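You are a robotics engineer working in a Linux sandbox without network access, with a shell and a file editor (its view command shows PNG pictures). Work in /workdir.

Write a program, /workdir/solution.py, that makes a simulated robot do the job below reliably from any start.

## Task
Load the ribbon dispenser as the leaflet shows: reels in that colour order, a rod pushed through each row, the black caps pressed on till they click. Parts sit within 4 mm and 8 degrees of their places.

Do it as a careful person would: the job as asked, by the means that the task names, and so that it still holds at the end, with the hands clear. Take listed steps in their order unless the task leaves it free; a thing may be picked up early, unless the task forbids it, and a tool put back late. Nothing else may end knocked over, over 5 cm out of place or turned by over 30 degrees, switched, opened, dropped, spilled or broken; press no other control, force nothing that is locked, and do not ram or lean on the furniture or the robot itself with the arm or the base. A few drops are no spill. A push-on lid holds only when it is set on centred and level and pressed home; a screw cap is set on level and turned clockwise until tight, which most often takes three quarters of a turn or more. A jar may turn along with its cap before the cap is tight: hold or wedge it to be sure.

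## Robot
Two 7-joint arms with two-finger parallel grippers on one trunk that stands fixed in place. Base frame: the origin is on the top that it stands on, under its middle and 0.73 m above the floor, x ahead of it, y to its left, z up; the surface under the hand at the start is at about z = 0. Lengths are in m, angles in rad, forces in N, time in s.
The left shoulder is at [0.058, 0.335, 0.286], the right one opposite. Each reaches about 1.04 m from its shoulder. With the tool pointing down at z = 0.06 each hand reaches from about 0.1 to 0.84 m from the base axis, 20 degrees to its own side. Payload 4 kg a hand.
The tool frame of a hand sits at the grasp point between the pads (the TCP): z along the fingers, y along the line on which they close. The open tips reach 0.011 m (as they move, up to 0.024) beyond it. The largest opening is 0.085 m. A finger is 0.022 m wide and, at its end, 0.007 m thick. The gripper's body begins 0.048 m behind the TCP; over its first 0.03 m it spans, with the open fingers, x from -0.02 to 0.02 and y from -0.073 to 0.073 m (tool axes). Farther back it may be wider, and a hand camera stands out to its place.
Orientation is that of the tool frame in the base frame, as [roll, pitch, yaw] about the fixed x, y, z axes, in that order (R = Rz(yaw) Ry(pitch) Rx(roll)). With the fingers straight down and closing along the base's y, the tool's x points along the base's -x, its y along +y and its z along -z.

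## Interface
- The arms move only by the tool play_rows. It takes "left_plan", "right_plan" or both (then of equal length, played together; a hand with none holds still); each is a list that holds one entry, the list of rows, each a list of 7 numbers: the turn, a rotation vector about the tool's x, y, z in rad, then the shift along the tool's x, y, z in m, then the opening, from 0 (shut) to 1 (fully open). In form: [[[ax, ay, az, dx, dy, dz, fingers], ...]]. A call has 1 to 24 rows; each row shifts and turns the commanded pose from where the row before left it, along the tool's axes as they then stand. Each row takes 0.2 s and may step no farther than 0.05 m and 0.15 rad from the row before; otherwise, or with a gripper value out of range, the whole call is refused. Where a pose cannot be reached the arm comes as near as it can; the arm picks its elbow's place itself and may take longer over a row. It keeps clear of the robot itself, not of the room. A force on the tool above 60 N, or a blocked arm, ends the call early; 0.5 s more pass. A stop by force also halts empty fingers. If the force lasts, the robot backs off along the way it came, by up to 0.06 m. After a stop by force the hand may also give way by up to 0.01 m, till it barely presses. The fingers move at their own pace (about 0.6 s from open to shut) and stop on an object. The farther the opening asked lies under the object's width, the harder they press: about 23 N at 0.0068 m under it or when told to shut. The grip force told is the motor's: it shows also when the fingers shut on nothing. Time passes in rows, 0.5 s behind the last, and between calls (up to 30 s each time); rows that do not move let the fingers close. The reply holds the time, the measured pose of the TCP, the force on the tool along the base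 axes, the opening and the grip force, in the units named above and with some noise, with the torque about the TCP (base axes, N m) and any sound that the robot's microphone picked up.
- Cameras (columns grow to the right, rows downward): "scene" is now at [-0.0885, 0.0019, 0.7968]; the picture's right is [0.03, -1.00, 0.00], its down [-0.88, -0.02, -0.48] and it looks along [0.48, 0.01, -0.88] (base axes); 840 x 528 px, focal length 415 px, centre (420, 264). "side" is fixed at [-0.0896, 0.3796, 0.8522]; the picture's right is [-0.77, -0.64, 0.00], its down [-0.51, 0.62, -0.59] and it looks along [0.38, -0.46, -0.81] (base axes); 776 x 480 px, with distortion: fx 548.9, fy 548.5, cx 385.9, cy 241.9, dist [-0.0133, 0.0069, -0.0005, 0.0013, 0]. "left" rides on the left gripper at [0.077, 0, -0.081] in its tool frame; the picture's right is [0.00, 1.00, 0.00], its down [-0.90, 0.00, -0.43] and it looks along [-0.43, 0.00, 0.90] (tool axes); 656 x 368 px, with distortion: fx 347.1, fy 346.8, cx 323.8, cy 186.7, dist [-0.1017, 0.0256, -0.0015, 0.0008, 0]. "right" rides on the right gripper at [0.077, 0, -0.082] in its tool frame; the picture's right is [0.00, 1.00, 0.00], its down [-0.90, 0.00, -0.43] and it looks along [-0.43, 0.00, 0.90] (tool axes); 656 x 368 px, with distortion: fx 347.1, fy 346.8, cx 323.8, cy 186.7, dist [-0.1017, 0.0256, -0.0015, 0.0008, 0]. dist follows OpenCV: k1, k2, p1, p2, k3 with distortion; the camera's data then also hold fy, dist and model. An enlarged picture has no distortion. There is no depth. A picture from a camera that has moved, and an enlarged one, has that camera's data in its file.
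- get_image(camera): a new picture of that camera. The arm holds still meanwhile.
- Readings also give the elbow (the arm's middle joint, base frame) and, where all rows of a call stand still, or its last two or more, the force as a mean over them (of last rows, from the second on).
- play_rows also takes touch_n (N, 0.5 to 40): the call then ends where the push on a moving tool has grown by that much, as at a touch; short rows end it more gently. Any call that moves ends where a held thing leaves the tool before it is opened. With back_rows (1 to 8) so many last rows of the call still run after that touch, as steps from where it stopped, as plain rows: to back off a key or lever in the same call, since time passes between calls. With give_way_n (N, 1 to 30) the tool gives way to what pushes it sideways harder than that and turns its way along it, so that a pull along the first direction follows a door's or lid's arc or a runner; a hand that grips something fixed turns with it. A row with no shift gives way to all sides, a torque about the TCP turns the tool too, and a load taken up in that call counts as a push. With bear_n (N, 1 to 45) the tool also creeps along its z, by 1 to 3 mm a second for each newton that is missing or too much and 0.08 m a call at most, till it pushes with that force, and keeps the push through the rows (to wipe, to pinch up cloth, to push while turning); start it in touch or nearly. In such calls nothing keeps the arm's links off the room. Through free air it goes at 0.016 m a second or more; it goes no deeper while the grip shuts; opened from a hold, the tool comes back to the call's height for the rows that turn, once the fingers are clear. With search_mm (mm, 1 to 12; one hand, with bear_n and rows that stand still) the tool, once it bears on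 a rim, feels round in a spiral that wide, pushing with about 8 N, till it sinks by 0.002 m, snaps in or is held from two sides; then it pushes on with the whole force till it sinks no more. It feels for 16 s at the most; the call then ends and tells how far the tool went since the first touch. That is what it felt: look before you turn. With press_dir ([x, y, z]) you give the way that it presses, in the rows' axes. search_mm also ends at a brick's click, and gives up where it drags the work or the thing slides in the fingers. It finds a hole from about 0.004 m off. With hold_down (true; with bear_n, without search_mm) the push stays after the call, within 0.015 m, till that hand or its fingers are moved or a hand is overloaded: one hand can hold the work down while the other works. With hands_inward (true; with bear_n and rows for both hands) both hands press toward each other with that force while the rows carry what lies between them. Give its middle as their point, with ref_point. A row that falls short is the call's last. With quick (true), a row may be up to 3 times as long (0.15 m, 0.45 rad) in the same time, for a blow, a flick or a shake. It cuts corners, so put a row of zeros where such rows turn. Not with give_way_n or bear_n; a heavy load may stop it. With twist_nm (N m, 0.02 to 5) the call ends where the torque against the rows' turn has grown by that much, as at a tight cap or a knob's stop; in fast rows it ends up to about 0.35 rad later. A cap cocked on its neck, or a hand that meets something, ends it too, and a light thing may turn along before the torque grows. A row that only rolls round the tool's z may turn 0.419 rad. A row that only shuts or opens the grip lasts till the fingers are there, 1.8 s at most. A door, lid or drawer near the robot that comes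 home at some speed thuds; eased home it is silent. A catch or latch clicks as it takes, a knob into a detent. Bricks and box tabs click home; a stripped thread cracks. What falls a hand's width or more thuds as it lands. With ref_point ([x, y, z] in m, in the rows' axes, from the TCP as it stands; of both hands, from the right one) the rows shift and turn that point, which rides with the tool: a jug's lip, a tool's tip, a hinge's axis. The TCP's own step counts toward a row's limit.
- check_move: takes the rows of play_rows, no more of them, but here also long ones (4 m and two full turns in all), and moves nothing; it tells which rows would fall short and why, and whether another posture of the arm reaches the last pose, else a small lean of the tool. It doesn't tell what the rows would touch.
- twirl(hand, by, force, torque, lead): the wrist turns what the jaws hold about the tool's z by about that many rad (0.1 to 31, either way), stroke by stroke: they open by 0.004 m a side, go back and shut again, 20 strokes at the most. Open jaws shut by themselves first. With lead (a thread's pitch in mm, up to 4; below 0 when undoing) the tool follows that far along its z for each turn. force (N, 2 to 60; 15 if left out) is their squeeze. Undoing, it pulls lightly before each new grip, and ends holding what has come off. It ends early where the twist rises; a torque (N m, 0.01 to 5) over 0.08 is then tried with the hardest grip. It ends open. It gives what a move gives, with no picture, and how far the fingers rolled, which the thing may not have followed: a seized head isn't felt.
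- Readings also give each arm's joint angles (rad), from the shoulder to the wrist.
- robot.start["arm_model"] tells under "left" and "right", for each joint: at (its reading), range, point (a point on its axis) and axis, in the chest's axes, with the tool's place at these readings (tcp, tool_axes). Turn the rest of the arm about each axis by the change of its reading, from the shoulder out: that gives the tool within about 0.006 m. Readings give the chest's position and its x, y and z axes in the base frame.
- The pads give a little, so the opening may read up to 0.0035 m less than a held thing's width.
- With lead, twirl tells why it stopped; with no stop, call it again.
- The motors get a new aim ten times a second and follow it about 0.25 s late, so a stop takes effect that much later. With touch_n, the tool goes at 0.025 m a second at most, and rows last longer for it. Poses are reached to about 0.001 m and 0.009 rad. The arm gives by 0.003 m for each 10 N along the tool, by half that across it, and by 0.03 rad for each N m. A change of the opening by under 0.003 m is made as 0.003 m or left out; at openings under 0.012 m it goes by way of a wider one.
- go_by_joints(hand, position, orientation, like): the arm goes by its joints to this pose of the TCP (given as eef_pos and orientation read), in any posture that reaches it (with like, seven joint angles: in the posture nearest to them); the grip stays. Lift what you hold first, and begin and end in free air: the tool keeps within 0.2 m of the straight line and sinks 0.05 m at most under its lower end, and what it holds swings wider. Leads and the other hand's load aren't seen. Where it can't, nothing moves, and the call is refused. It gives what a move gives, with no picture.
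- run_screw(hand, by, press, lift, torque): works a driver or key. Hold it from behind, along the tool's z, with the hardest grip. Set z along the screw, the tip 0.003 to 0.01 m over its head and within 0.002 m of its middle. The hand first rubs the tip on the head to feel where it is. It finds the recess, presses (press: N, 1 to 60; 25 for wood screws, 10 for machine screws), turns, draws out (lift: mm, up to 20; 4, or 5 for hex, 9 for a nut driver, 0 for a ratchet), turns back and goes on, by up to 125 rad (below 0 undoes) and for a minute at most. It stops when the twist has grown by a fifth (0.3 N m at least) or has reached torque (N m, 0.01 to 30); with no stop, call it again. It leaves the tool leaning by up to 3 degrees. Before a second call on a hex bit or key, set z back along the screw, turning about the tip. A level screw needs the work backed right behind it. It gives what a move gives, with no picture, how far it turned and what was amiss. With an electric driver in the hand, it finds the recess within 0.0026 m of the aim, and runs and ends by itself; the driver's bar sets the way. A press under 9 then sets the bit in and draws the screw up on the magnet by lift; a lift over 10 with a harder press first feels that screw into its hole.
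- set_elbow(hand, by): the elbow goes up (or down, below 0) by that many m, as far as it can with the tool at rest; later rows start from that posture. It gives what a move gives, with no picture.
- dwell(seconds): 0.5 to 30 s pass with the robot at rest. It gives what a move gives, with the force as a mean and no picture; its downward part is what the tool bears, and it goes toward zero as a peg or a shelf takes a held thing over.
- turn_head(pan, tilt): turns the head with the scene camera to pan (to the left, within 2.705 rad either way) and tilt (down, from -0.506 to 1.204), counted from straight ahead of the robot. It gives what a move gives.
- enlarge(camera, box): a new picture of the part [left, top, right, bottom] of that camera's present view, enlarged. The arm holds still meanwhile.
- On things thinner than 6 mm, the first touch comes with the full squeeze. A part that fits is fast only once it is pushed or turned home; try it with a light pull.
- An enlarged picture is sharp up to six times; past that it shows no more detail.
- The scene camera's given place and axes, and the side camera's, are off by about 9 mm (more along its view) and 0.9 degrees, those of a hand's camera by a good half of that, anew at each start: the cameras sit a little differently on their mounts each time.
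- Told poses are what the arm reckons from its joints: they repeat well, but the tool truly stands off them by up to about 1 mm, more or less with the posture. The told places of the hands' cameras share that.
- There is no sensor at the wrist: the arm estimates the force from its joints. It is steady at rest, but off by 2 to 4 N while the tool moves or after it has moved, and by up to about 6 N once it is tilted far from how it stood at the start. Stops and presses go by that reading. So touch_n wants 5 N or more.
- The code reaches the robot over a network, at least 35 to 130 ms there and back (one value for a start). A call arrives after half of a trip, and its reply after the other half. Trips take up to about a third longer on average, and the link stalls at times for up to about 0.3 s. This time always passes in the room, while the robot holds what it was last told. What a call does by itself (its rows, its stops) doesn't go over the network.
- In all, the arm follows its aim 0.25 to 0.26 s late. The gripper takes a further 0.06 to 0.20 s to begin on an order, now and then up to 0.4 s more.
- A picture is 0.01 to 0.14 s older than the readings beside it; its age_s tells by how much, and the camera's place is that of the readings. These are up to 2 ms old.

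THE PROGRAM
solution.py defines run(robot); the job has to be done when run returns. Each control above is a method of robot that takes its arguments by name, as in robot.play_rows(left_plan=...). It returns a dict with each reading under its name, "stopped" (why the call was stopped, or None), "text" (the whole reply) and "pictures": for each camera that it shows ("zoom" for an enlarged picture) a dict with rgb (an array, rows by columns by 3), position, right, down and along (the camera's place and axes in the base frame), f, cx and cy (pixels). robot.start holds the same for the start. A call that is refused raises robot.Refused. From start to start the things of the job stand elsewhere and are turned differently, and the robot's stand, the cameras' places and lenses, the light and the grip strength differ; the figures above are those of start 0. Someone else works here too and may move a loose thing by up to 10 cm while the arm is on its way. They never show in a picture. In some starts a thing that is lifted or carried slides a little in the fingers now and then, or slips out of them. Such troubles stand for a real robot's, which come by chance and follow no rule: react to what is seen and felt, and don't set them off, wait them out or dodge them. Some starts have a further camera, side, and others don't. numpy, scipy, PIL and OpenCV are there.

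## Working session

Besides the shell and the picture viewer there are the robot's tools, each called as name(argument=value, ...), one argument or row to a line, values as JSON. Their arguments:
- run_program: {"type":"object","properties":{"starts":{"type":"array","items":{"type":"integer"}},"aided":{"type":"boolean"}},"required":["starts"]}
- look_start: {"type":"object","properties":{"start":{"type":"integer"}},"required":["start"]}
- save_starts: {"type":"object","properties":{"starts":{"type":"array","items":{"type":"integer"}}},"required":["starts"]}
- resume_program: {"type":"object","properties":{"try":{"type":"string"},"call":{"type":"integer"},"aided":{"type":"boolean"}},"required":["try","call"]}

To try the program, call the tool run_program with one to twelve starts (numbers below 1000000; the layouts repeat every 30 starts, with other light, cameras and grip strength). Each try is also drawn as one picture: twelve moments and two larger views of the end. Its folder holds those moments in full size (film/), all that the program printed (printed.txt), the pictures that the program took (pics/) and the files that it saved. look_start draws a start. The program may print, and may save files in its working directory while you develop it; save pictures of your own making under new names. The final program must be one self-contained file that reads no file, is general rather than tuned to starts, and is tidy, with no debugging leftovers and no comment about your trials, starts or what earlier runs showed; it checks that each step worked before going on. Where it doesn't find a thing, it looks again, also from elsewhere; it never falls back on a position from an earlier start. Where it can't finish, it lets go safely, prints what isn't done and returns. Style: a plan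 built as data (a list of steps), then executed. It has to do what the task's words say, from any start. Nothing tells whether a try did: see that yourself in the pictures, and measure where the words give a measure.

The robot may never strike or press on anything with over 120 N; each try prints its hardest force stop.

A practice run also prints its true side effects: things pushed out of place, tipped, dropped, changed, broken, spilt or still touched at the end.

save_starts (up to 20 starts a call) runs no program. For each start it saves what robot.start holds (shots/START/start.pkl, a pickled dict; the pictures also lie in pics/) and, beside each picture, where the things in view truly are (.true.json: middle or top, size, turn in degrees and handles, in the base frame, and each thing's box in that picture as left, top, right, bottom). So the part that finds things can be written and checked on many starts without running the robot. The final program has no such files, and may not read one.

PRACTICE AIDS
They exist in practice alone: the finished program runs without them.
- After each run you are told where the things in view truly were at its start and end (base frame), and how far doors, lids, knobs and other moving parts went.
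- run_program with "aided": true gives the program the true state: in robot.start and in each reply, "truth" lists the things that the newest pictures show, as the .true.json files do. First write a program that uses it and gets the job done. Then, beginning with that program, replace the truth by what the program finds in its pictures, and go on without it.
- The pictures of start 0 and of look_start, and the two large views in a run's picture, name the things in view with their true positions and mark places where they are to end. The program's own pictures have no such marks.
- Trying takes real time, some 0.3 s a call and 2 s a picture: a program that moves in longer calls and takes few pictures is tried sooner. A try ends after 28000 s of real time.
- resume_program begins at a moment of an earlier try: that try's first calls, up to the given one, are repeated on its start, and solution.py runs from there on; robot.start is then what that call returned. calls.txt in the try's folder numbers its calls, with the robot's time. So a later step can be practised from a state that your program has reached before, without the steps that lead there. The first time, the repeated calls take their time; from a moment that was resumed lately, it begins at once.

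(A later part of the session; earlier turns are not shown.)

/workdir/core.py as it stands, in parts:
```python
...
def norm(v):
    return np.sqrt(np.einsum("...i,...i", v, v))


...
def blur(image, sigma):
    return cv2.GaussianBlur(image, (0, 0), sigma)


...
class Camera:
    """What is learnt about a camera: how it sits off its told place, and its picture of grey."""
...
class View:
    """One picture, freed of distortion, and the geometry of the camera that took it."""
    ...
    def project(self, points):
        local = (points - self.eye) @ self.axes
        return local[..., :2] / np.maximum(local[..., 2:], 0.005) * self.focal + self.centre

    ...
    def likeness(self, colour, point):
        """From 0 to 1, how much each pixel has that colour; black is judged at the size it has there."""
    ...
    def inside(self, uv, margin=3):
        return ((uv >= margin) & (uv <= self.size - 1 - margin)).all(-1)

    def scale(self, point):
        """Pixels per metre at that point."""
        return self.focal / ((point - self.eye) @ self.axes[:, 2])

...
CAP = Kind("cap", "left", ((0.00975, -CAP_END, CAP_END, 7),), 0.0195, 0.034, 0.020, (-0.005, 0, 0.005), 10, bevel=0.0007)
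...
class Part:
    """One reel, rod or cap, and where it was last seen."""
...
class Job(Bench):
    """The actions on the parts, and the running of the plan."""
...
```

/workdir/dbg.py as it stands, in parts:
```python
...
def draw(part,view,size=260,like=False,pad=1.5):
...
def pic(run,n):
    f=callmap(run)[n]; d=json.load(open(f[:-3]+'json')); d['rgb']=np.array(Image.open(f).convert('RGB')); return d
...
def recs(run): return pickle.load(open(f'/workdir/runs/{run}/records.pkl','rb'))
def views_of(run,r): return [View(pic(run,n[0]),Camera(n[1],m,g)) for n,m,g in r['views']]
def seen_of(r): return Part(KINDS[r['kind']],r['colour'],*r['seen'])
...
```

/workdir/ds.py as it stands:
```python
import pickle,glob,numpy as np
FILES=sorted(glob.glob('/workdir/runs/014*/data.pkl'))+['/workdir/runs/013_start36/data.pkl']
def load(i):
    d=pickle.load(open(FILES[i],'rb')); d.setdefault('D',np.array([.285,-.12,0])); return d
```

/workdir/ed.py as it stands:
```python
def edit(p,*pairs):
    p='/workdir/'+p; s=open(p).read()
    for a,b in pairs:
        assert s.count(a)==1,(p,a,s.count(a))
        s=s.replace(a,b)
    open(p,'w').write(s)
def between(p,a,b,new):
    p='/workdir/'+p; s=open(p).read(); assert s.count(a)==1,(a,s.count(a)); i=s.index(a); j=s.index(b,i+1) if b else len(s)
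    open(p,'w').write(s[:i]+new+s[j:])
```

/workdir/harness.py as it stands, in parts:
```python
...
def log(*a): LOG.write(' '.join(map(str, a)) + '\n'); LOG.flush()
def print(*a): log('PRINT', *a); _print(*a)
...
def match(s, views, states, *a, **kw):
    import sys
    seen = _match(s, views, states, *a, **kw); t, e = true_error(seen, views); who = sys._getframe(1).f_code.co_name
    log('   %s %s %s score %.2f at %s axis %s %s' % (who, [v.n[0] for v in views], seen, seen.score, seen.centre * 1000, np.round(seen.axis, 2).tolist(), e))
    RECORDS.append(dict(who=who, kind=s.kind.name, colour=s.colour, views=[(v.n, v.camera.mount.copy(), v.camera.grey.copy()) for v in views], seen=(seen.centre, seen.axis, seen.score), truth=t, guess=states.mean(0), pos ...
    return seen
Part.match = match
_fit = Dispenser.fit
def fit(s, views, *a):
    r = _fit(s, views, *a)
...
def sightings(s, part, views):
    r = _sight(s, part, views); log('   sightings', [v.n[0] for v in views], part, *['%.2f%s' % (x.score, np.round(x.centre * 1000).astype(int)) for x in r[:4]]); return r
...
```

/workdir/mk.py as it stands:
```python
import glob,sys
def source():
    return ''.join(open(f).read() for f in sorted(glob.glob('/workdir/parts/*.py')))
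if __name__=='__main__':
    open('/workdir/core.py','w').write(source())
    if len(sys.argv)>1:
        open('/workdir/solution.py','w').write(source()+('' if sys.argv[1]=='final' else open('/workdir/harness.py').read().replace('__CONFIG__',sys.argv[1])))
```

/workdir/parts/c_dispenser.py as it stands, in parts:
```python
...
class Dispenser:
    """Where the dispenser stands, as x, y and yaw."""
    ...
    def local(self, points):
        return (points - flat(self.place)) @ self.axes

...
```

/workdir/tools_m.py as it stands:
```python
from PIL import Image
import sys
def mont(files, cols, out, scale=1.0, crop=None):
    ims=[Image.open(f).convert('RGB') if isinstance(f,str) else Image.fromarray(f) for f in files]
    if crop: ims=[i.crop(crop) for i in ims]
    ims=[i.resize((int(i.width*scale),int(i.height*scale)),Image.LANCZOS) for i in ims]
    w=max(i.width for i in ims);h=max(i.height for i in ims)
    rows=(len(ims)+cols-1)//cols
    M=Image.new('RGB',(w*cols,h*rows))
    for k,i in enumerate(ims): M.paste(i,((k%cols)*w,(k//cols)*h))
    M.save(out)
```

```bash
cd /workdir && for r in 016_start1 016_start11; do sed -n '/STEP wood rod of the far/,/black cap of the far row try 3/p' runs/$r/log.txt | cut -c1-190 | grep -v ' fit ' ; grep -h 'shows_done\|  match ' runs/$r/log.txt | head -0; done; grep -c . runs/016_start1/log.txt
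```

```text
STEP wood rod of the far row try 1 call 177 t 294.2 real 179 cpu 40
   inspect [179, 181] wood rod score 0.62 at [ 252.9 -186.5   25.9] axis [0.01, 1.0, 0.06] err [-0.1  1.5 -0.1] true yaw -170.0 tilt 87
   feel right 184 calls 1 True [ 0.1 -0.4 -0.7] F [-1.4 -0.3  0.4] w 19.7
   check_hold [189, 190] wood rod score 0.35 at [ 376.7 -148.4   42.1] axis [-0.0, 1.0, -0.02] err [ 0.7 -0.4 -0.9] true yaw 178.0 tilt 91
   feel right 192 calls 1 True [-0.1 -0.1 -0.4] F [-0.5 -0.7 -0.2] w 7.6
   feel right 196 calls 1 True [-0.7 -0.4 -0.1] F [-0.9 -0.6  2.3] w 0.0
   feel right 197 calls 1 True [ 0.1 -3.1 -1.3] F [ -0.1 -10.1   2.7] w 0.0
   match [199] wood rod score 0.51 at [373.2  24.   41.3] axis [0.01, 1.0, -0.03] err [-1.8 -1.   0.3] true yaw 180.0 tilt 90
   match [199] wood rod score 0.51 at [372.6  24.   40.9] axis [0.0, 1.0, -0.04] err [-2.4 -1.  -0.1] true yaw 180.0 tilt 90
STEP wood rod of the near row try 1 call 199 t 339.0 real 209 cpu 43
   inspect [201, 203] wood rod score 0.62 at [ 210.4 -187.1   24.7] axis [0.01, 1.0, 0.05] err [-0.6  0.9 -1.3] true yaw -170.0 tilt 87
   feel right 206 calls 1 True [ 0.  -0.7 -0.1] F [-1.2 -0.9 -0.4] w 20.0
   check_hold [211, 212] wood rod score 0.34 at [ 295.1 -148.    41.6] axis [-0.01, 1.0, -0.01] err [ 0.1 -1.  -2.4] true yaw 180.0 tilt 90
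   feel right 214 calls 1 True [-0.1  0.2 -0.3] F [-0.3 -0.7 -1.5] w 8.1
   feel right 218 calls 1 True [-0.   0.8  0.1] F [-1.3  0.1  1.9] w 0.0
   feel right 219 calls 1 True [ 0.8 -3.2  0.7] F [-0.4 -7.6  1.4] w 0.0
   match [221] wood rod score 0.51 at [293.1  24.   40. ] axis [-0.01, 1.0, -0.03] err [-1.9 -1.  -1. ] true yaw -180.0 tilt 90
   match [221] wood rod score 0.51 at [292.6  24.   42.3] axis [0.01, 1.0, -0.05] err [-2.4 -1.   1.3] true yaw -180.0 tilt 90
   match [226] yellow reel score 0.68 at [373.9 -16.9  44. ] axis [0.0, 1.0, -0.01] err [-2.1  0.1  2. ] true yaw 0.0 tilt 90
   match [226] yellow reel score 0.70 at [369.2 -16.4  51.3] axis [0.01, 1.0, -0.0] err [-6.8  0.6  9.3] true yaw 0.0 tilt 90
   match [226] orange reel score 0.75 at [373.6  15.1  43.6] axis [0.0, 1.0, 0.0] err [-2.4  0.1  1.6] true yaw 0.0 tilt 90
   match [226] orange reel score 0.75 at [372.6  15.1  45.3] axis [0.0, 1.0, -0.0] err [-3.4  0.1  3.3] true yaw 0.0 tilt 90
   match [226] red reel score 0.75 at [373.1  47.1  44. ] axis [-0.01, 1.0, 0.02] err [-1.9  0.1  2. ] true yaw 0.0 tilt 90
   match [226] red reel score 0.76 at [371.6  46.8  46.4] axis [-0.01, 1.0, 0.01] err [-3.4 -0.2  4.4] true yaw 0.0 tilt 90
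   match [226] pink reel score 0.70 at [373.   79.1  42.6] axis [-0.03, 1.0, 0.02] err [-1.   0.1  0.6] true yaw -180.0 tilt 90
   match [226] pink reel score 0.70 at [371.6  78.7  44.6] axis [-0.02, 1.0, 0.01] err [-2.4 -0.3  2.6] true yaw -180.0 tilt 90
   match [226] purple reel score 0.75 at [293.7 -16.8  44. ] axis [0.0, 1.0, -0.01] err [-2.3  0.2  2. ] true yaw 0.0 tilt 90
   match [226] purple reel score 0.75 at [293.2 -16.8  45. ] axis [0.0, 1.0, -0.01] err [-2.8  0.2  3. ] true yaw 0.0 tilt 90
   match [226] blue reel score 0.76 at [293.5  15.5  43.8] axis [-0.01, 1.0, 0.03] err [-2.5  0.5  1.8] true yaw 0.0 tilt 90
   match [226] blue reel score 0.79 at [289.4  14.7  51.5] axis [0.0, 1.0, -0.0] err [-6.6 -0.3  9.5] true yaw 0.0 tilt 90
   match [226] teal reel score 0.78 at [293.1  46.7  44. ] axis [-0.01, 1.0, 0.01] err [-2.9 -0.3  2. ] true yaw 0.0 tilt 90
   match [226] teal reel score 0.78 at [290.8  46.5  48.2] axis [-0.0, 1.0, 0.0] err [-5.2 -0.5  6.2] true yaw 0.0 tilt 90
   match [226] green reel score 0.76 at [293.6  78.4  43.9] axis [-0.0, 1.0, 0.01] err [-2.4 -0.6  1.9] true yaw 0.0 tilt 90
   match [226] green reel score 0.76 at [291.1  77.8  48.6] axis [-0.0, 1.0, 0.0] err [-4.9 -1.2  6.6] true yaw 0.0 tilt 90
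   match [226] wood rod score 0.51 at [377.   24.4  40. ] axis [0.01, 1.0, 0.02] err [ 2.  -0.6 -1. ] true yaw -180.0 tilt 90
   match [226] wood rod score 0.50 at [375.1  24.5  40.4] axis [-0.01, 1.0, 0.01] err [ 0.1 -0.5 -0.6] true yaw -180.0 tilt 90
   match [226] wood rod score 0.51 at [294.8  24.   40. ] axis [0.01, 1.0, -0.03] err [-0.2 -1.  -1. ] true yaw -180.0 tilt 90
   match [226] wood rod score 0.51 at [294.3  24.5  40.1] axis [-0.04, 1.0, 0.06] err [-0.7 -0.5 -0.9] true yaw -180.0 tilt 90
STEP black cap of the far row try 1 call 226 t 382.5 real 245 cpu 53
   sightings [227, 228] black cap 0.50[ 208 -123   19] 0.46[ 246 -122   24] 0.45[355 163  25] 0.43[304 163  23]
   sightings [227, 228] black cap 0.47[ 203 -132   34] 0.46[360 165  14] 0.43[308 165  16] 0.43[222 209  18]
   inspect [230, 232] black cap score 0.46 at [ 210.3 -135.8   18.6] axis [-0.0, 0.97, 0.24] err [ -11.7 -289.8   -3.4] true yaw 0.0 tilt 90
   feel left 235 calls 1 True [-0.6 -0.1  0.8] F [-0.2  0.7  1.3] w 33.5
PRINT black cap of the far row: the fingers did not shut on the black cap as they should
   match [242] yellow reel score 0.68 at [374.3 -16.7  43.5] axis [-0.0, 1.0, -0.01] err [-1.7  0.3  1.5] true yaw 0.0 tilt 90
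   match [242] yellow reel score 0.70 at [368.5 -16.5  52.7] axis [0.0, 1.0, -0.01] err [-7.5  0.5 10.7] true yaw 0.0 tilt 90
   match [242] orange reel score 0.76 at [374.   15.2  42.7] axis [-0.0, 1.0, 0.01] err [-2.   0.2  0.7] true yaw 0.0 tilt 90
   match [242] orange reel score 0.76 at [373.8  15.1  43.2] axis [-0.0, 1.0, 0.0] err [-2.2  0.1  1.2] true yaw 0.0 tilt 90
   match [242] red reel score 0.76 at [373.2  46.9  43.9] axis [-0.0, 1.0, 0.01] err [-1.8 -0.1  1.9] true yaw 0.0 tilt 90
   match [242] red reel score 0.77 at [371.   46.9  47.5] axis [-0.01, 1.0, 0.01] err [-4.  -0.1  5.5] true yaw 0.0 tilt 90
   match [242] pink reel score 0.71 at [372.9  78.6  42.8] axis [-0.01, 1.0, 0.0] err [-1.1 -0.4  0.8] true yaw -180.0 tilt 90
   match [242] pink reel score 0.71 at [372.6  78.6  43.1] axis [-0.01, 1.0, 0.01] err [-1.4 -0.4  1.1] true yaw -180.0 tilt 90
   match [242] purple reel score 0.75 at [294.  -16.9  43.6] axis [0.01, 1.0, -0.01] err [-2.   0.1  1.6] true yaw 0.0 tilt 90
   match [242] purple reel score 0.75 at [293.6 -16.9  44.2] axis [0.0, 1.0, -0.01] err [-2.4  0.1  2.2] true yaw 0.0 tilt 90
   match [242] blue reel score 0.79 at [293.4  14.8  44. ] axis [0.0, 1.0, -0.0] err [-2.6 -0.2  2. ] true yaw 0.0 tilt 90
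   match [242] blue reel score 0.81 at [289.9  14.7  50.4] axis [0.0, 1.0, -0.01] err [-6.1 -0.3  8.4] true yaw 0.0 tilt 90
   match [242] teal reel score 0.77 at [293.4  47.   43.3] axis [-0.01, 1.0, 0.02] err [-2.6  0.   1.3] true yaw 0.0 tilt 90
   match [242] teal reel score 0.77 at [291.4  46.5  47.5] axis [-0.0, 1.0, 0.0] err [-4.6 -0.5  5.5] true yaw 0.0 tilt 90
   match [242] green reel score 0.75 at [293.6  78.2  44. ] axis [-0.0, 1.0, 0.0] err [-2.4 -0.8  2. ] true yaw 0.0 tilt 90
   match [242] green reel score 0.76 at [290.8  77.8  49.5] axis [-0.01, 1.0, 0.01] err [-5.2 -1.2  7.5] true yaw 0.0 tilt 90
   match [242] wood rod score 0.50 at [375.7  24.5  40. ] axis [-0.01, 1.0, 0.02] err [ 0.7 -0.5 -1. ] true yaw -180.0 tilt 90
   match [242] wood rod score 0.50 at [375.   24.6  40.7] axis [-0.03, 1.0, 0.05] err [-0.  -0.4 -0.3] true yaw -180.0 tilt 90
   match [242] wood rod score 0.51 at [295.1  24.4  40. ] axis [-0.01, 1.0, 0.03] err [ 0.1 -0.6 -1. ] true yaw -180.0 tilt 90
   match [242] wood rod score 0.51 at [292.2  24.1  40.5] axis [-0.01, 1.0, -0.04] err [-2.8 -0.9 -0.5] true yaw -180.0 tilt 90
STEP black cap of the far row try 2 call 242 t 420.0 real 276 cpu 66
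   inspect [244, 246] black cap score 0.46 at [ 209.9 -132.5    6.1] axis [-0.0, 0.96, 0.29] err [ -12.1 -286.5  -15.9] true yaw 0.0 tilt 90
PRINT black cap of the far row: the fingers can't get at the black cap
   match [251] yellow reel score 0.69 at [374.1 -16.9  43.7] axis [0.0, 1.0, -0.01] err [-1.9  0.1  1.7] true yaw 0.0 tilt 90
   match [251] yellow reel score 0.70 at [372.  -16.6  47.1] axis [-0.0, 1.0, -0.0] err [-4.   0.4  5.1] true yaw 0.0 tilt 90
   match [251] orange reel score 0.76 at [373.9  15.1  43. ] axis [-0.0, 1.0, 0.0] err [-2.1  0.1  1. ] true yaw 0.0 tilt 90
   match [251] orange reel score 0.75 at [372.1  15.   46.2] axis [0.0, 1.0, -0.0] err [-3.9  0.   4.2] true yaw 0.0 tilt 90
   match [251] red reel score 0.76 at [373.3  47.1  43.6] axis [-0.01, 1.0, 0.01] err [-1.7  0.1  1.6] true yaw 0.0 tilt 90
   match [251] red reel score 0.78 at [370.   46.8  48.9] axis [-0.01, 1.0, 0.01] err [-5.  -0.2  6.9] true yaw 0.0 tilt 90
   match [251] pink reel score 0.70 at [373.1  79.3  42.2] axis [-0.03, 1.0, 0.03] err [-0.9  0.3  0.2] true yaw -180.0 tilt 90
   match [251] pink reel score 0.70 at [372.7  79.1  43. ] axis [-0.03, 1.0, 0.02] err [-1.3  0.1  1. ] true yaw -180.0 tilt 90
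   match [251] purple reel score 0.74 at [293.9 -16.9  43.7] axis [0.01, 1.0, -0.01] err [-2.1  0.1  1.7] true yaw 0.0 tilt 90
   match [251] purple reel score 0.74 at [291.1 -16.6  49.3] axis [0.01, 1.0, -0.0] err [-4.9  0.4  7.3] true yaw 0.0 tilt 90
   match [251] blue reel score 0.81 at [293.6  14.7  43.6] axis [0.0, 1.0, -0.0] err [-2.4 -0.3  1.6] true yaw 0.0 tilt 90
   match [251] blue reel score 0.81 at [290.2  14.7  50.2] axis [0.0, 1.0, -0.01] err [-5.8 -0.3  8.2] true yaw 0.0 tilt 90
   match [251] teal reel score 0.76 at [293.1  46.9  43.9] axis [-0.01, 1.0, 0.01] err [-2.9 -0.1  1.9] true yaw 0.0 tilt 90
   match [251] teal reel score 0.76 at [291.1  46.5  47.9] axis [-0.0, 1.0, 0.01] err [-4.9 -0.5  5.9] true yaw 0.0 tilt 90
   match [251] green reel score 0.76 at [293.8  78.5  43.4] axis [-0.0, 1.0, 0.01] err [-2.2 -0.5  1.4] true yaw 0.0 tilt 90
   match [251] green reel score 0.77 at [292.2  78.   46.6] axis [-0.0, 1.0, 0.01] err [-3.8 -1.   4.6] true yaw 0.0 tilt 90
   match [251] wood rod score 0.51 at [377.   24.4  40. ] axis [0.01, 1.0, 0.01] err [ 2.  -0.6 -1. ] true yaw -180.0 tilt 90
   match [251] wood rod score 0.51 at [377.6  24.3  37.8] axis [-0.0, 1.0, 0.02] err [ 2.6 -0.7 -3.2] true yaw -180.0 tilt 90
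   match [251] wood rod score 0.51 at [294.8  24.4  40.2] axis [-0.01, 1.0, 0.03] err [-0.2 -0.6 -0.8] true yaw -180.0 tilt 90
   match [251] wood rod score 0.51 at [294.4  24.6  40.7] axis [-0.03, 1.0, 0.07] err [-0.6 -0.4 -0.3] true yaw -180.0 tilt 90
STEP black cap of the far row try 3 call 251 t 443.6 real 292 cpu 73
STEP wood rod of the far row try 1 call 177 t 293.9 real 176 cpu 39
   inspect [179, 181] wood rod score 0.61 at [ 202.8 -235.7   25.9] axis [0.01, 1.0, 0.05] err [-0.2  2.3 -1.1] true yaw -170.0 tilt 87
   feel right 184 calls 1 True [ 0.5 -0.   0.2] F [ 2.8 -0.6  0.3] w 20.0
   check_hold [189, 190] wood rod score 0.35 at [ 325.5 -197.    41.5] axis [-0.0, 1.0, -0.02] err [ 0.5 -0.  -1.5] true yaw 179.0 tilt 91
   feel right 192 calls 1 True [ 0.2  1.  -0.5] F [ 0.8 -0.4 -0.6] w 7.5
   feel right 196 calls 1 True [0.5 0.5 0.2] F [-0.3  2.1 -0.8] w 0.0
   feel right 197 calls 1 True [ 0.4 -3.2 -0.8] F [-0.1 -6.2 -0.8] w 0.0
   match [199] wood rod score 0.45 at [325.3 -25.9  40.1] axis [0.02, 1.0, -0.03] err [ 0.3 -0.9 -0.9] true yaw -180.0 tilt 90
   match [199] wood rod score 0.46 at [323.  -23.9  44.2] axis [-0.0, 1.0, 0.0] err [-2.   1.1  3.2] true yaw -180.0 tilt 90
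STEP wood rod of the near row try 1 call 199 t 336.7 real 205 cpu 42
   inspect [201, 203] wood rod score 0.63 at [ 160.8 -236.2   25.6] axis [0.01, 1.0, 0.05] err [-0.2  1.8 -1.4] true yaw -170.0 tilt 87
   feel right 206 calls 1 True [ 0.1 -0.2 -0. ] F [ 0.9 -0.6 -0.1] w 20.0
   check_hold [211, 212] wood rod score 0.40 at [ 245.7 -197.3   41.3] axis [-0.0, 1.0, 0.01] err [-0.3 -0.3 -1.7] true yaw 180.0 tilt 90
   feel right 214 calls 1 True [-0.6 -0.5  0.4] F [ 0.4 -1.1 -1.6] w 7.5
   feel right 218 calls 1 True [-0.2  0.4  0.3] F [ 0.4 -0.3  0.5] w 0.0
   feel right 219 calls 3 True [-0.8 -3.5  0.8] F [ 2.  -3.9  0.5] w 0.0
   match [223] wood rod score 0.49 at [242.9 -25.6  43.8] axis [0.02, 1.0, -0.03] err [-2.1 -0.6  2.8] true yaw -180.0 tilt 90
   match [223] wood rod score 0.51 at [243.3 -26.   41.7] axis [0.03, 1.0, -0.07] err [-1.7 -1.   0.7] true yaw -180.0 tilt 90
   match [228] yellow reel score 0.62 at [323.3 -66.6  44. ] axis [0.01, 1.0, -0.01] err [-2.7  0.4  2. ] true yaw 0.0 tilt 90
   match [228] yellow reel score 0.67 at [318.7 -65.7  52.4] axis [0.0, 1.0, -0.01] err [-7.3  1.3 10.4] true yaw 0.0 tilt 90
   match [228] orange reel score 0.62 at [323.5 -35.4  44. ] axis [0.02, 1.0, -0.02] err [-2.5  0.6  2. ] true yaw 0.0 tilt 90
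   match [228] orange reel score 0.65 at [318.5 -34.9  52.9] axis [0.01, 1.0, -0.02] err [-7.5  1.1 10.9] true yaw 0.0 tilt 90
   match [228] red reel score 0.74 at [323.1  -2.9  44. ] axis [0.01, 1.0, -0.03] err [-1.9  0.1  2. ] true yaw 0.0 tilt 90
   match [228] red reel score 0.76 at [320.   -2.9  49.3] axis [0.0, 1.0, -0.02] err [-5.   0.1  7.3] true yaw 0.0 tilt 90
   match [228] pink reel score 0.67 at [322.5  29.2  43.1] axis [-0.0, 1.0, -0.01] err [-1.5  0.2  1.1] true yaw 180.0 tilt 90
   match [228] pink reel score 0.68 at [315.9  28.8  53. ] axis [-0.0, 1.0, -0.01] err [-8.1 -0.2 11. ] true yaw 180.0 tilt 90
   match [228] purple reel score 0.67 at [244.1 -66.3  42.4] axis [0.0, 1.0, -0.01] err [-1.9  0.7  0.4] true yaw 0.0 tilt 90
   match [228] purple reel score 0.67 at [244.3 -66.3  41.9] axis [0.0, 1.0, -0.01] err [-1.7  0.7 -0.1] true yaw 0.0 tilt 90
   match [228] blue reel score 0.68 at [243.9 -34.4  42.1] axis [0.0, 1.0, -0.01] err [-1.1  0.6  0.1] true yaw 180.0 tilt 90
   match [228] blue reel score 0.68 at [243.7 -34.4  42.4] axis [-0.0, 1.0, -0.0] err [-1.3  0.6  0.4] true yaw 180.0 tilt 90
   match [228] teal reel score 0.73 at [243.   -2.   43.4] axis [-0.01, 1.0, 0.02] err [-2.   1.   1.4] true yaw 0.0 tilt 90
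   match [228] teal reel score 0.75 at [240.2  -2.   49.6] axis [-0.01, 1.0, 0.02] err [-4.8  1.   7.6] true yaw 0.0 tilt 90
   match [228] green reel score 0.78 at [242.5  28.8  42.8] axis [-0.01, 1.0, -0.0] err [-1.5  0.8  0.8] true yaw -180.0 tilt 90
   match [228] green reel score 0.80 at [239.5  28.7  48.3] axis [-0.01, 1.0, 0.01] err [-4.5  0.7  6.3] true yaw -180.0 tilt 90
   match [228] wood rod score 0.45 at [322.5 -25.4  44. ] axis [0.01, 1.0, -0.03] err [-2.5 -0.4  3. ] true yaw 180.0 tilt 90
   match [228] wood rod score 0.46 at [322.9 -25.7  42.3] axis [0.03, 1.0, -0.07] err [-2.1 -0.7  1.3] true yaw 180.0 tilt 90
   match [228] wood rod score 0.45 at [242.5 -25.8  40.8] axis [-0.0, 1.0, -0.03] err [-2.5 -0.8 -0.2] true yaw -180.0 tilt 90
   match [228] wood rod score 0.47 at [243.1 -26.   41.9] axis [0.03, 1.0, -0.07] err [-1.9 -1.   0.9] true yaw -180.0 tilt 90
STEP black cap of the far row try 1 call 228 t 382.0 real 246 cpu 52
   sightings [229, 230] black cap 0.47[304 115  26] 0.46[170 104  22] 0.44[253 113  29] 0.43[358 115  21]
   sightings [229, 230] black cap 0.47[306 115  22] 0.46[169 104  24] 0.45[256 116  15] 0.44[229 114  30]
   inspect [232, 234] black cap score 0.41 at [310.7 115.7  16.3] axis [0.99, 0.04, -0.11] err [138.7  11.7  -5.7] true yaw 0.0 tilt 90
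   feel left 237 calls 3 False [-1.   0.2  5.7] F [ 1.2 -0.6  0.5] w 34.5
PRINT black cap of the far row: something is in the way to the black cap
   match [244] yellow reel score 0.62 at [323.5 -66.6  43.7] axis [0.01, 1.0, -0.01] err [-2.5  0.4  1.7] true yaw 0.0 tilt 90
   match [244] yellow reel score 0.66 at [319.  -65.7  51.9] axis [0.0, 1.0, -0.0] err [-7.   1.3  9.9] true yaw 0.0 tilt 90
   match [244] orange reel score 0.62 at [323.5 -35.4  44. ] axis [0.01, 1.0, -0.02] err [-2.5  0.6  2. ] true yaw 0.0 tilt 90
   match [244] orange reel score 0.64 at [319.7 -34.9  50.8] axis [0.01, 1.0, -0.02] err [-6.3  1.1  8.8] true yaw 0.0 tilt 90
   match [244] red reel score 0.73 at [323.5  -2.9  43.3] axis [0.01, 1.0, -0.03] err [-1.5  0.1  1.3] true yaw 0.0 tilt 90
   match [244] red reel score 0.76 at [317.8  -2.9  53.2] axis [0.01, 1.0, -0.02] err [-7.2  0.1 11.2] true yaw 0.0 tilt 90
   match [244] pink reel score 0.64 at [322.5  29.3  43. ] axis [0.0, 1.0, -0.0] err [-1.5  0.3  1. ] true yaw 180.0 tilt 90
   match [244] pink reel score 0.66 at [316.1  28.8  52.7] axis [-0.0, 1.0, -0.01] err [-7.9 -0.2 10.7] true yaw 180.0 tilt 90
   match [244] purple reel score 0.68 at [243.4 -66.2  43.8] axis [0.0, 1.0, -0.01] err [-2.6  0.8  1.8] true yaw 0.0 tilt 90
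   match [244] purple reel score 0.68 at [242.4 -66.   45.9] axis [0.0, 1.0, -0.01] err [-3.6  1.   3.9] true yaw 0.0 tilt 90
   match [244] blue reel score 0.68 at [243.1 -34.4  42.9] axis [0.0, 1.0, -0.0] err [-1.9  0.6  0.9] true yaw 180.0 tilt 90
   match [244] blue reel score 0.71 at [239.8 -34.1  50. ] axis [-0.0, 1.0, -0.01] err [-5.2  0.9  8. ] true yaw 180.0 tilt 90
   match [244] teal reel score 0.75 at [242.7  -2.2  44. ] axis [-0.01, 1.0, 0.02] err [-2.3  0.8  2. ] true yaw 0.0 tilt 90
   match [244] teal reel score 0.76 at [239.3  -2.1  51.4] axis [-0.01, 1.0, 0.02] err [-5.7  0.9  9.4] true yaw 0.0 tilt 90
   match [244] green reel score 0.79 at [242.5  28.8  43.3] axis [-0.01, 1.0, -0.0] err [-1.5  0.8  1.3] true yaw -180.0 tilt 90
   match [244] green reel score 0.84 at [238.9  28.5  50.5] axis [-0.01, 1.0, 0.0] err [-5.1  0.5  8.5] true yaw -180.0 tilt 90
   match [244] wood rod score 0.43 at [323.2 -25.5  44. ] axis [0.02, 1.0, -0.03] err [-1.8 -0.5  3. ] true yaw -180.0 tilt 90
   match [244] wood rod score 0.44 at [322.4 -25.6  43.4] axis [0.03, 1.0, -0.06] err [-2.6 -0.6  2.4] true yaw -180.0 tilt 90
   match [244] wood rod score 0.46 at [242.7 -25.8  41.1] axis [-0.0, 1.0, -0.03] err [-2.3 -0.8  0.1] true yaw -180.0 tilt 90
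   match [244] wood rod score 0.48 at [243.4 -26.   41.7] axis [0.03, 1.0, -0.07] err [-1.6 -1.   0.7] true yaw -180.0 tilt 90
STEP black cap of the far row try 2 call 244 t 416.2 real 275 cpu 62
   inspect [246, 248] black cap score 0.39 at [309.7 116.8  12.1] axis [0.99, 0.04, -0.12] err [137.7  12.8  -9.9] true yaw 0.0 tilt 90
   sightings [248] black cap 0.55[309 113  21] 0.55[260 114  19] 0.47[177 152  31] 0.46[353 112  29]
   inspect [250, 252] black cap score 0.41 at [314.2 112.9  21.3] axis [0.04, 0.96, 0.28] err [142.2   8.9  -0.7] true yaw 0.0 tilt 90
   feel left 255 calls 1 True [-0.  -0.5 -0.1] F [ 0.7 -0.2  0.2] w 33.9
PRINT black cap of the far row: the fingers did not shut on the black cap as they should
   match [262] yellow reel score 0.62 at [323.3 -66.9  44. ] axis [0.01, 1.0, -0.02] err [-2.7  0.1  2. ] true yaw 0.0 tilt 90
   match [262] yellow reel score 0.67 at [318.7 -65.8  52.3] axis [0.01, 1.0, -0.01] err [-7.3  1.2 10.3] true yaw 0.0 tilt 90
   match [262] orange reel score 0.61 at [323.5 -35.3  43.8] axis [0.01, 1.0, -0.02] err [-2.5  0.7  1.8] true yaw 0.0 tilt 90
   match [262] orange reel score 0.63 at [320.7 -35.   48.9] axis [0.01, 1.0, -0.02] err [-5.3  1.   6.9] true yaw 0.0 tilt 90
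   match [262] red reel score 0.75 at [323.1  -2.9  44. ] axis [0.01, 1.0, -0.02] err [-1.9  0.1  2. ] true yaw 0.0 tilt 90
   match [262] red reel score 0.77 at [320.5  -2.9  48.5] axis [0.01, 1.0, -0.02] err [-4.5  0.1  6.5] true yaw 0.0 tilt 90
   match [262] pink reel score 0.64 at [322.5  29.3  42.6] axis [-0.0, 1.0, -0.0] err [-1.5  0.3  0.6] true yaw 180.0 tilt 90
   match [262] pink reel score 0.65 at [318.4  29.   49.7] axis [-0.0, 1.0, -0.0] err [-5.6  0.   7.7] true yaw 180.0 tilt 90
   match [262] purple reel score 0.67 at [243.9 -66.3  42.7] axis [0.0, 1.0, -0.01] err [-2.1  0.7  0.7] true yaw 0.0 tilt 90
   match [262] purple reel score 0.67 at [243.5 -66.3  43.6] axis [0.0, 1.0, -0.02] err [-2.5  0.7  1.6] true yaw 0.0 tilt 90
   match [262] blue reel score 0.69 at [242.6 -34.3  44. ] axis [-0.0, 1.0, -0.0] err [-2.4  0.7  2. ] true yaw 180.0 tilt 90
   match [262] blue reel score 0.70 at [239.5 -34.1  50.8] axis [-0.0, 1.0, -0.01] err [-5.5  0.9  8.8] true yaw 180.0 tilt 90
   match [262] teal reel score 0.75 at [242.9  -2.1  43.6] axis [-0.01, 1.0, 0.02] err [-2.1  0.9  1.6] true yaw 0.0 tilt 90
   match [262] teal reel score 0.77 at [239.4  -2.2  51.4] axis [-0.01, 1.0, 0.02] err [-5.6  0.8  9.4] true yaw 0.0 tilt 90
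   match [262] green reel score 0.78 at [242.5  28.8  43.2] axis [-0.01, 1.0, 0.0] err [-1.5  0.8  1.2] true yaw -180.0 tilt 90
   match [262] green reel score 0.83 at [239.5  28.6  49.5] axis [-0.01, 1.0, 0.01] err [-4.5  0.6  7.5] true yaw -180.0 tilt 90
   match [262] wood rod score 0.44 at [323.8 -25.7  42.2] axis [0.02, 1.0, -0.03] err [-1.2 -0.7  1.2] true yaw -180.0 tilt 90
   match [262] wood rod score 0.46 at [322.9 -25.8  42. ] axis [0.03, 1.0, -0.07] err [-2.1 -0.8  1. ] true yaw -180.0 tilt 90
   match [262] wood rod score 0.45 at [242.5 -25.9  40.7] axis [-0.0, 1.0, -0.03] err [-2.5 -0.9 -0.3] true yaw -180.0 tilt 90
   match [262] wood rod score 0.49 at [241.1 -25.7  42.5] axis [0.0, 1.0, -0.06] err [-3.9 -0.7  1.5] true yaw -180.0 tilt 90
STEP black cap of the far row try 3 call 262 t 450.1 real 297 cpu 70
333
```

```bash
cd /workdir && python3 - <<'E'
from dbg import *
ims=[]
a=pic('016_start1',227)['rgb']; b=pic('016_start11',229)['rgb']
top=np.hstack([cv2.resize(x,None,fx=.7,fy=.7,interpolation=cv2.INTER_AREA) for x in(a,b)])
for run in('016_start1','016_start11'):
    r=[r for r in recs(run) if r['kind']=='cap'][0]
    for v in views_of(run,r): ims.append(draw(seen_of(r),v,294,pad=3))
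mont([top,np.hstack(ims)],1,'v/a.png')
E
```

```text
(no output)
```

View /workdir/v/a.png

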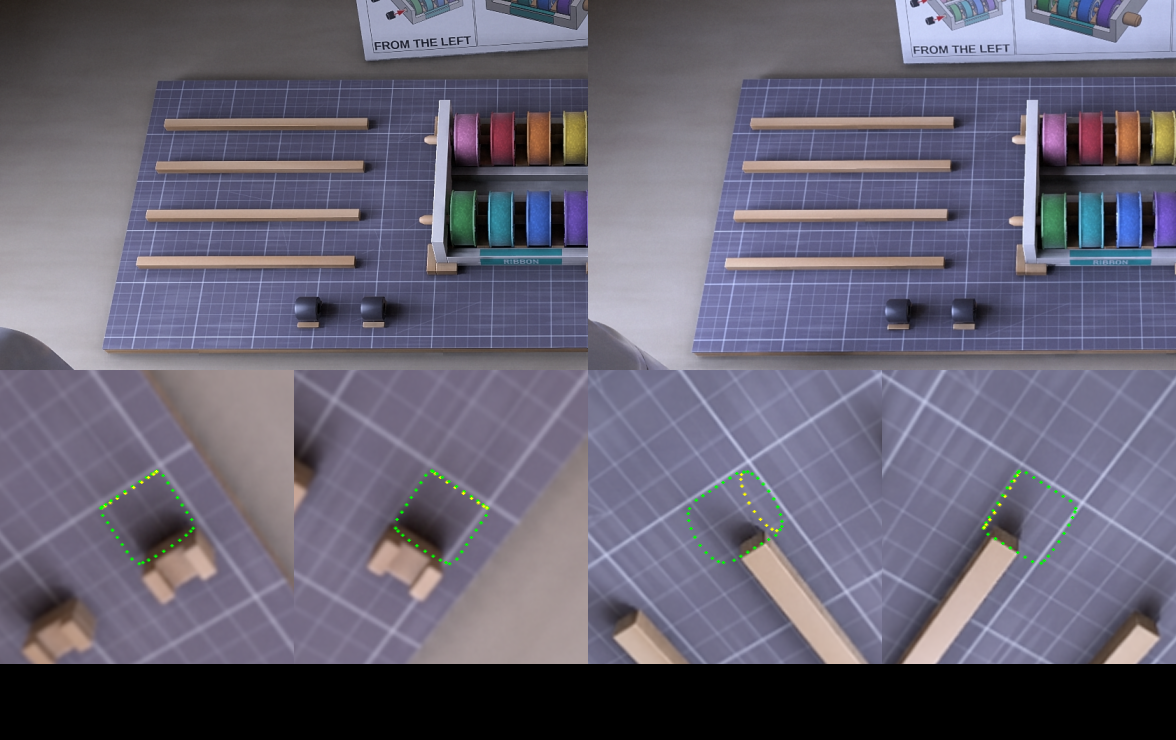

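```bash
cd /workdir && python3 - <<'E'
from ed import *
edit('harness.py',("""    log('   %s %s %s score""","""    if who == 'match': SCORES.append(round(float(seen.score), 2))
    else: log('   %s %s %s score"""),
("_fit = Dispenser.fit\n","""SCORES = []; _done = Job.shows_done
def shows_done(s, view, step):
    SCORES.clear(); r = _done(s, view, step); log('   shows_done', view.n[0], view.camera.name, step.part, r, *SCORES); return r
Job.shows_done = shows_done
_fit = Dispenser.fit
"""))
E
cat > capset.py <<'E'
# views with the true places of caps, for testing the cap finder
from dbg import *
import ds
def items():
    cal=pickle.load(open('cal.pkl','rb'))
    for i in range(8):
        d=ds.load(i); cams,Ds=cal[i]; caps=[d['D']*[1,1,0]+np.array(c)/1000 for c in((-113,124,22),(-113,179,22))]
        for k in('z_left','z_right','l_cap0','l_orange1'): yield f'ds{i}{k}',View(d[k],cams['scene' if k[0]=='z' else 'left']),caps,Ds['left']
    for run,D,ns in(('016_start1',(.335,.03,0),(227,228,230,232)),('016_start11',(.285,-.02,0),(229,230,232,234,248,252))):
        R=recs(run); cams={n[1]:Camera(n[1],m,g) for r in R for n,m,g in r['views']}; caps=[D+np.array(c)/1000 for c in((-113,124,22),(-113,179,22))]
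        for n in ns:
            p=pic(run,n); yield f'{run}_{n}',View(p,cams['left' if p['rgb'].shape[1]==656 else 'scene']),caps,Dispenser(D)
def evaluate(show=None,only=''):
    T={'scene':[],'left':[]}; F={'scene':[],'left':[]}; ims=[]
    for name,v,caps,D in items():
        if only not in name: continue
        def odds(spot,view):
            l=D.local(spot); return 0 if l[0]>.17 or spot[0]<.12 and abs(spot[1])>.2 else .75 if (abs(l[:2])<.085).all() else 1
        S=Part(CAP,'black').sightings(v,odds,None); c=v.camera.name
        for t in caps:
            if v.inside(v.project(t),25):
                m=[s for s in S if norm(v.project(s.centre)-v.project(t))<.006*v.scale(t)]; b=max(m,key=lambda s:s.score,default=Part(CAP,'black',t,Y,0)); T[c].append((b.score,name,draw(b,v,140,pad=2)))
        f=[s for s in S if all(norm(v.project(s.centre)-v.project(t))>.02*v.scale(t) for t in caps)]
        F[c]+=[(s.score,name,draw(s,v,140,pad=2)) for s in sorted(f,key=lambda s:-s.score)[:2]]
    for c in T:
        T[c].sort(key=lambda x:x[0]); F[c].sort(key=lambda x:-x[0])
        print(c,'true',len(T[c]),[int(x[0]*100) for x in T[c][:8]],'med',int(100*np.median([x[0] for x in T[c]])),'false',[int(x[0]*100) for x in F[c][:8]])
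        ims+=[x[2] for x in T[c][:8]+F[c][:8]]
    if show: mont(ims,8,show)
if __name__=='__main__': evaluate('v/a.png')
E
python3 mk.py; time python3 capset.py
```

```text
Traceback (most recent call last):
  File "/workdir/capset.py", line 30, in <module>
    if __name__=='__main__': evaluate('v/a.png')
                             ~~~~~~~~^^^^^^^^^^^
  File "/workdir/capset.py", line 15, in evaluate
    for name,v,caps,D in items():
                         ~~~~~^^
  File "/workdir/capset.py", line 12, in items
    p=pic(run,n); yield f'{run}_{n}',View(p,cams['left' if p['rgb'].shape[1]==656 else 'scene']),caps,Dispenser(D)
                                            ~~~~^^^^^^^^^^^^^^^^^^^^^^^^^^^^^^^^^^^^^^^^^^^^^^^
KeyError: 'scene'

real	0m33.972s
user	0m34.021s
sys	0m0.574s
```

View /workdir/v/a.png

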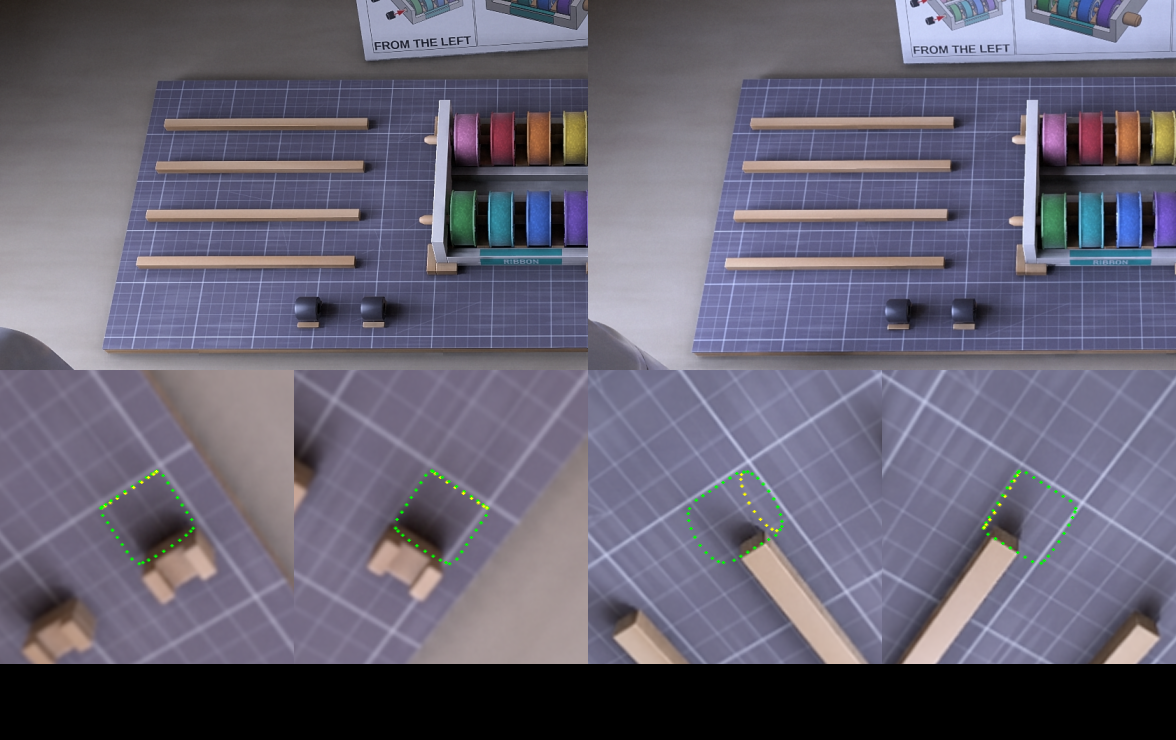

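```bash
cd /workdir && sed -i "s/cams={n\[1\]:Camera(n\[1\],m,g) for/cams={n[1].replace('zoom','scene'):Camera(n[1].replace('zoom','scene'),m,g) for/" capset.py && time python3 capset.py
```

```text
scene true 20 [0, 0, 0, 0, 0, 0, 35, 36] med 41 false [63, 58, 58, 57, 57, 56, 54, 51]
left true 33 [0, 0, 0, 0, 0, 0, 0, 0] med 41 false [59, 59, 56, 55, 55, 55, 54, 53]
real	0m44.661s
user	0m44.745s
sys	0m0.667s
```

View /workdir/v/a.png

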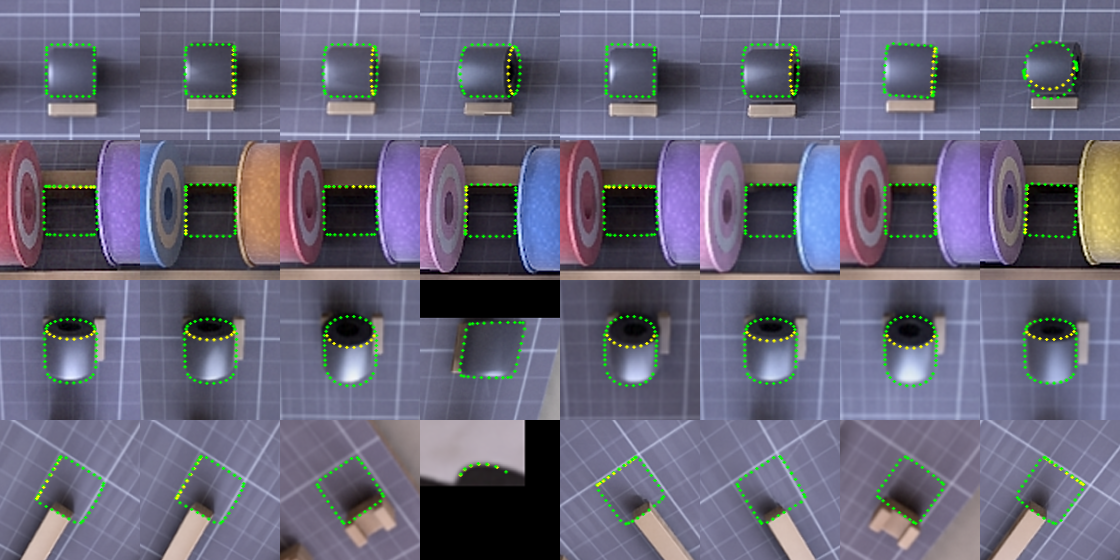

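```bash
cd /workdir && python3 - <<'E'
from dbg import *
import capset
ims=[]
for name,v,caps,D in capset.items():
    if name in('ds0l_cap0','ds3l_cap0','ds2z_left','016_start1_227','ds7z_left','ds7l_cap0'):
        t=caps[0]; c=v.project(t); r=.04*v.scale(t); k=95/r; M=np.array([[k,0,95-k*c[0]],[0,k,95-k*c[1]]])
        W=lambda x:np.clip(cv2.warpAffine(np.float32(x),M,(190,190)),0,255).astype(np.uint8)
        row=[W(v.rgb*1.5)]
        for mm in(.0011,.003):
            size=2*int(mm/2*v.scale(t)+.5)+1
            tone=cv2.morphologyEx(v.tone,cv2.MORPH_OPEN,np.ones((size,size),np.uint8))
            gx,gy=(cv2.Sobel(tone,-1,*o)/8 for o in((1,0),(0,1)))
            ridge=cv2.Canny(np.int16(100*gx),np.int16(100*gy),5,10,L2gradient=True)>0
            d=np.dstack([(gx*gx-gy*gy).sum(2),2*(gx*gy).sum(2)]); e=norm(d)/(norm(d)+.06)*ridge
            row.append(W(np.dstack([e*400]*3)))
        row.append(W((tone**2)*1.5))
        L=np.log(blur(v.rgb,1.5)+3); row.append(W(np.dstack([128+700*(L[...,0]-L[...,2]-np.median(L[...,0]-L[...,2]))]*3)))
        row.append(W(np.dstack([v.likeness('black',t)*255]*3)))
        ims+=row; print(name,round(v.scale(t)),size)
mont(ims,6,'v/a.png')
E
```

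```text
ds0l_cap0 1762 7
ds2z_left 1684 7
ds3l_cap0 1654 5
ds7z_left 1622 5
ds7l_cap0 1792 7
016_start1_227 1705 7
```

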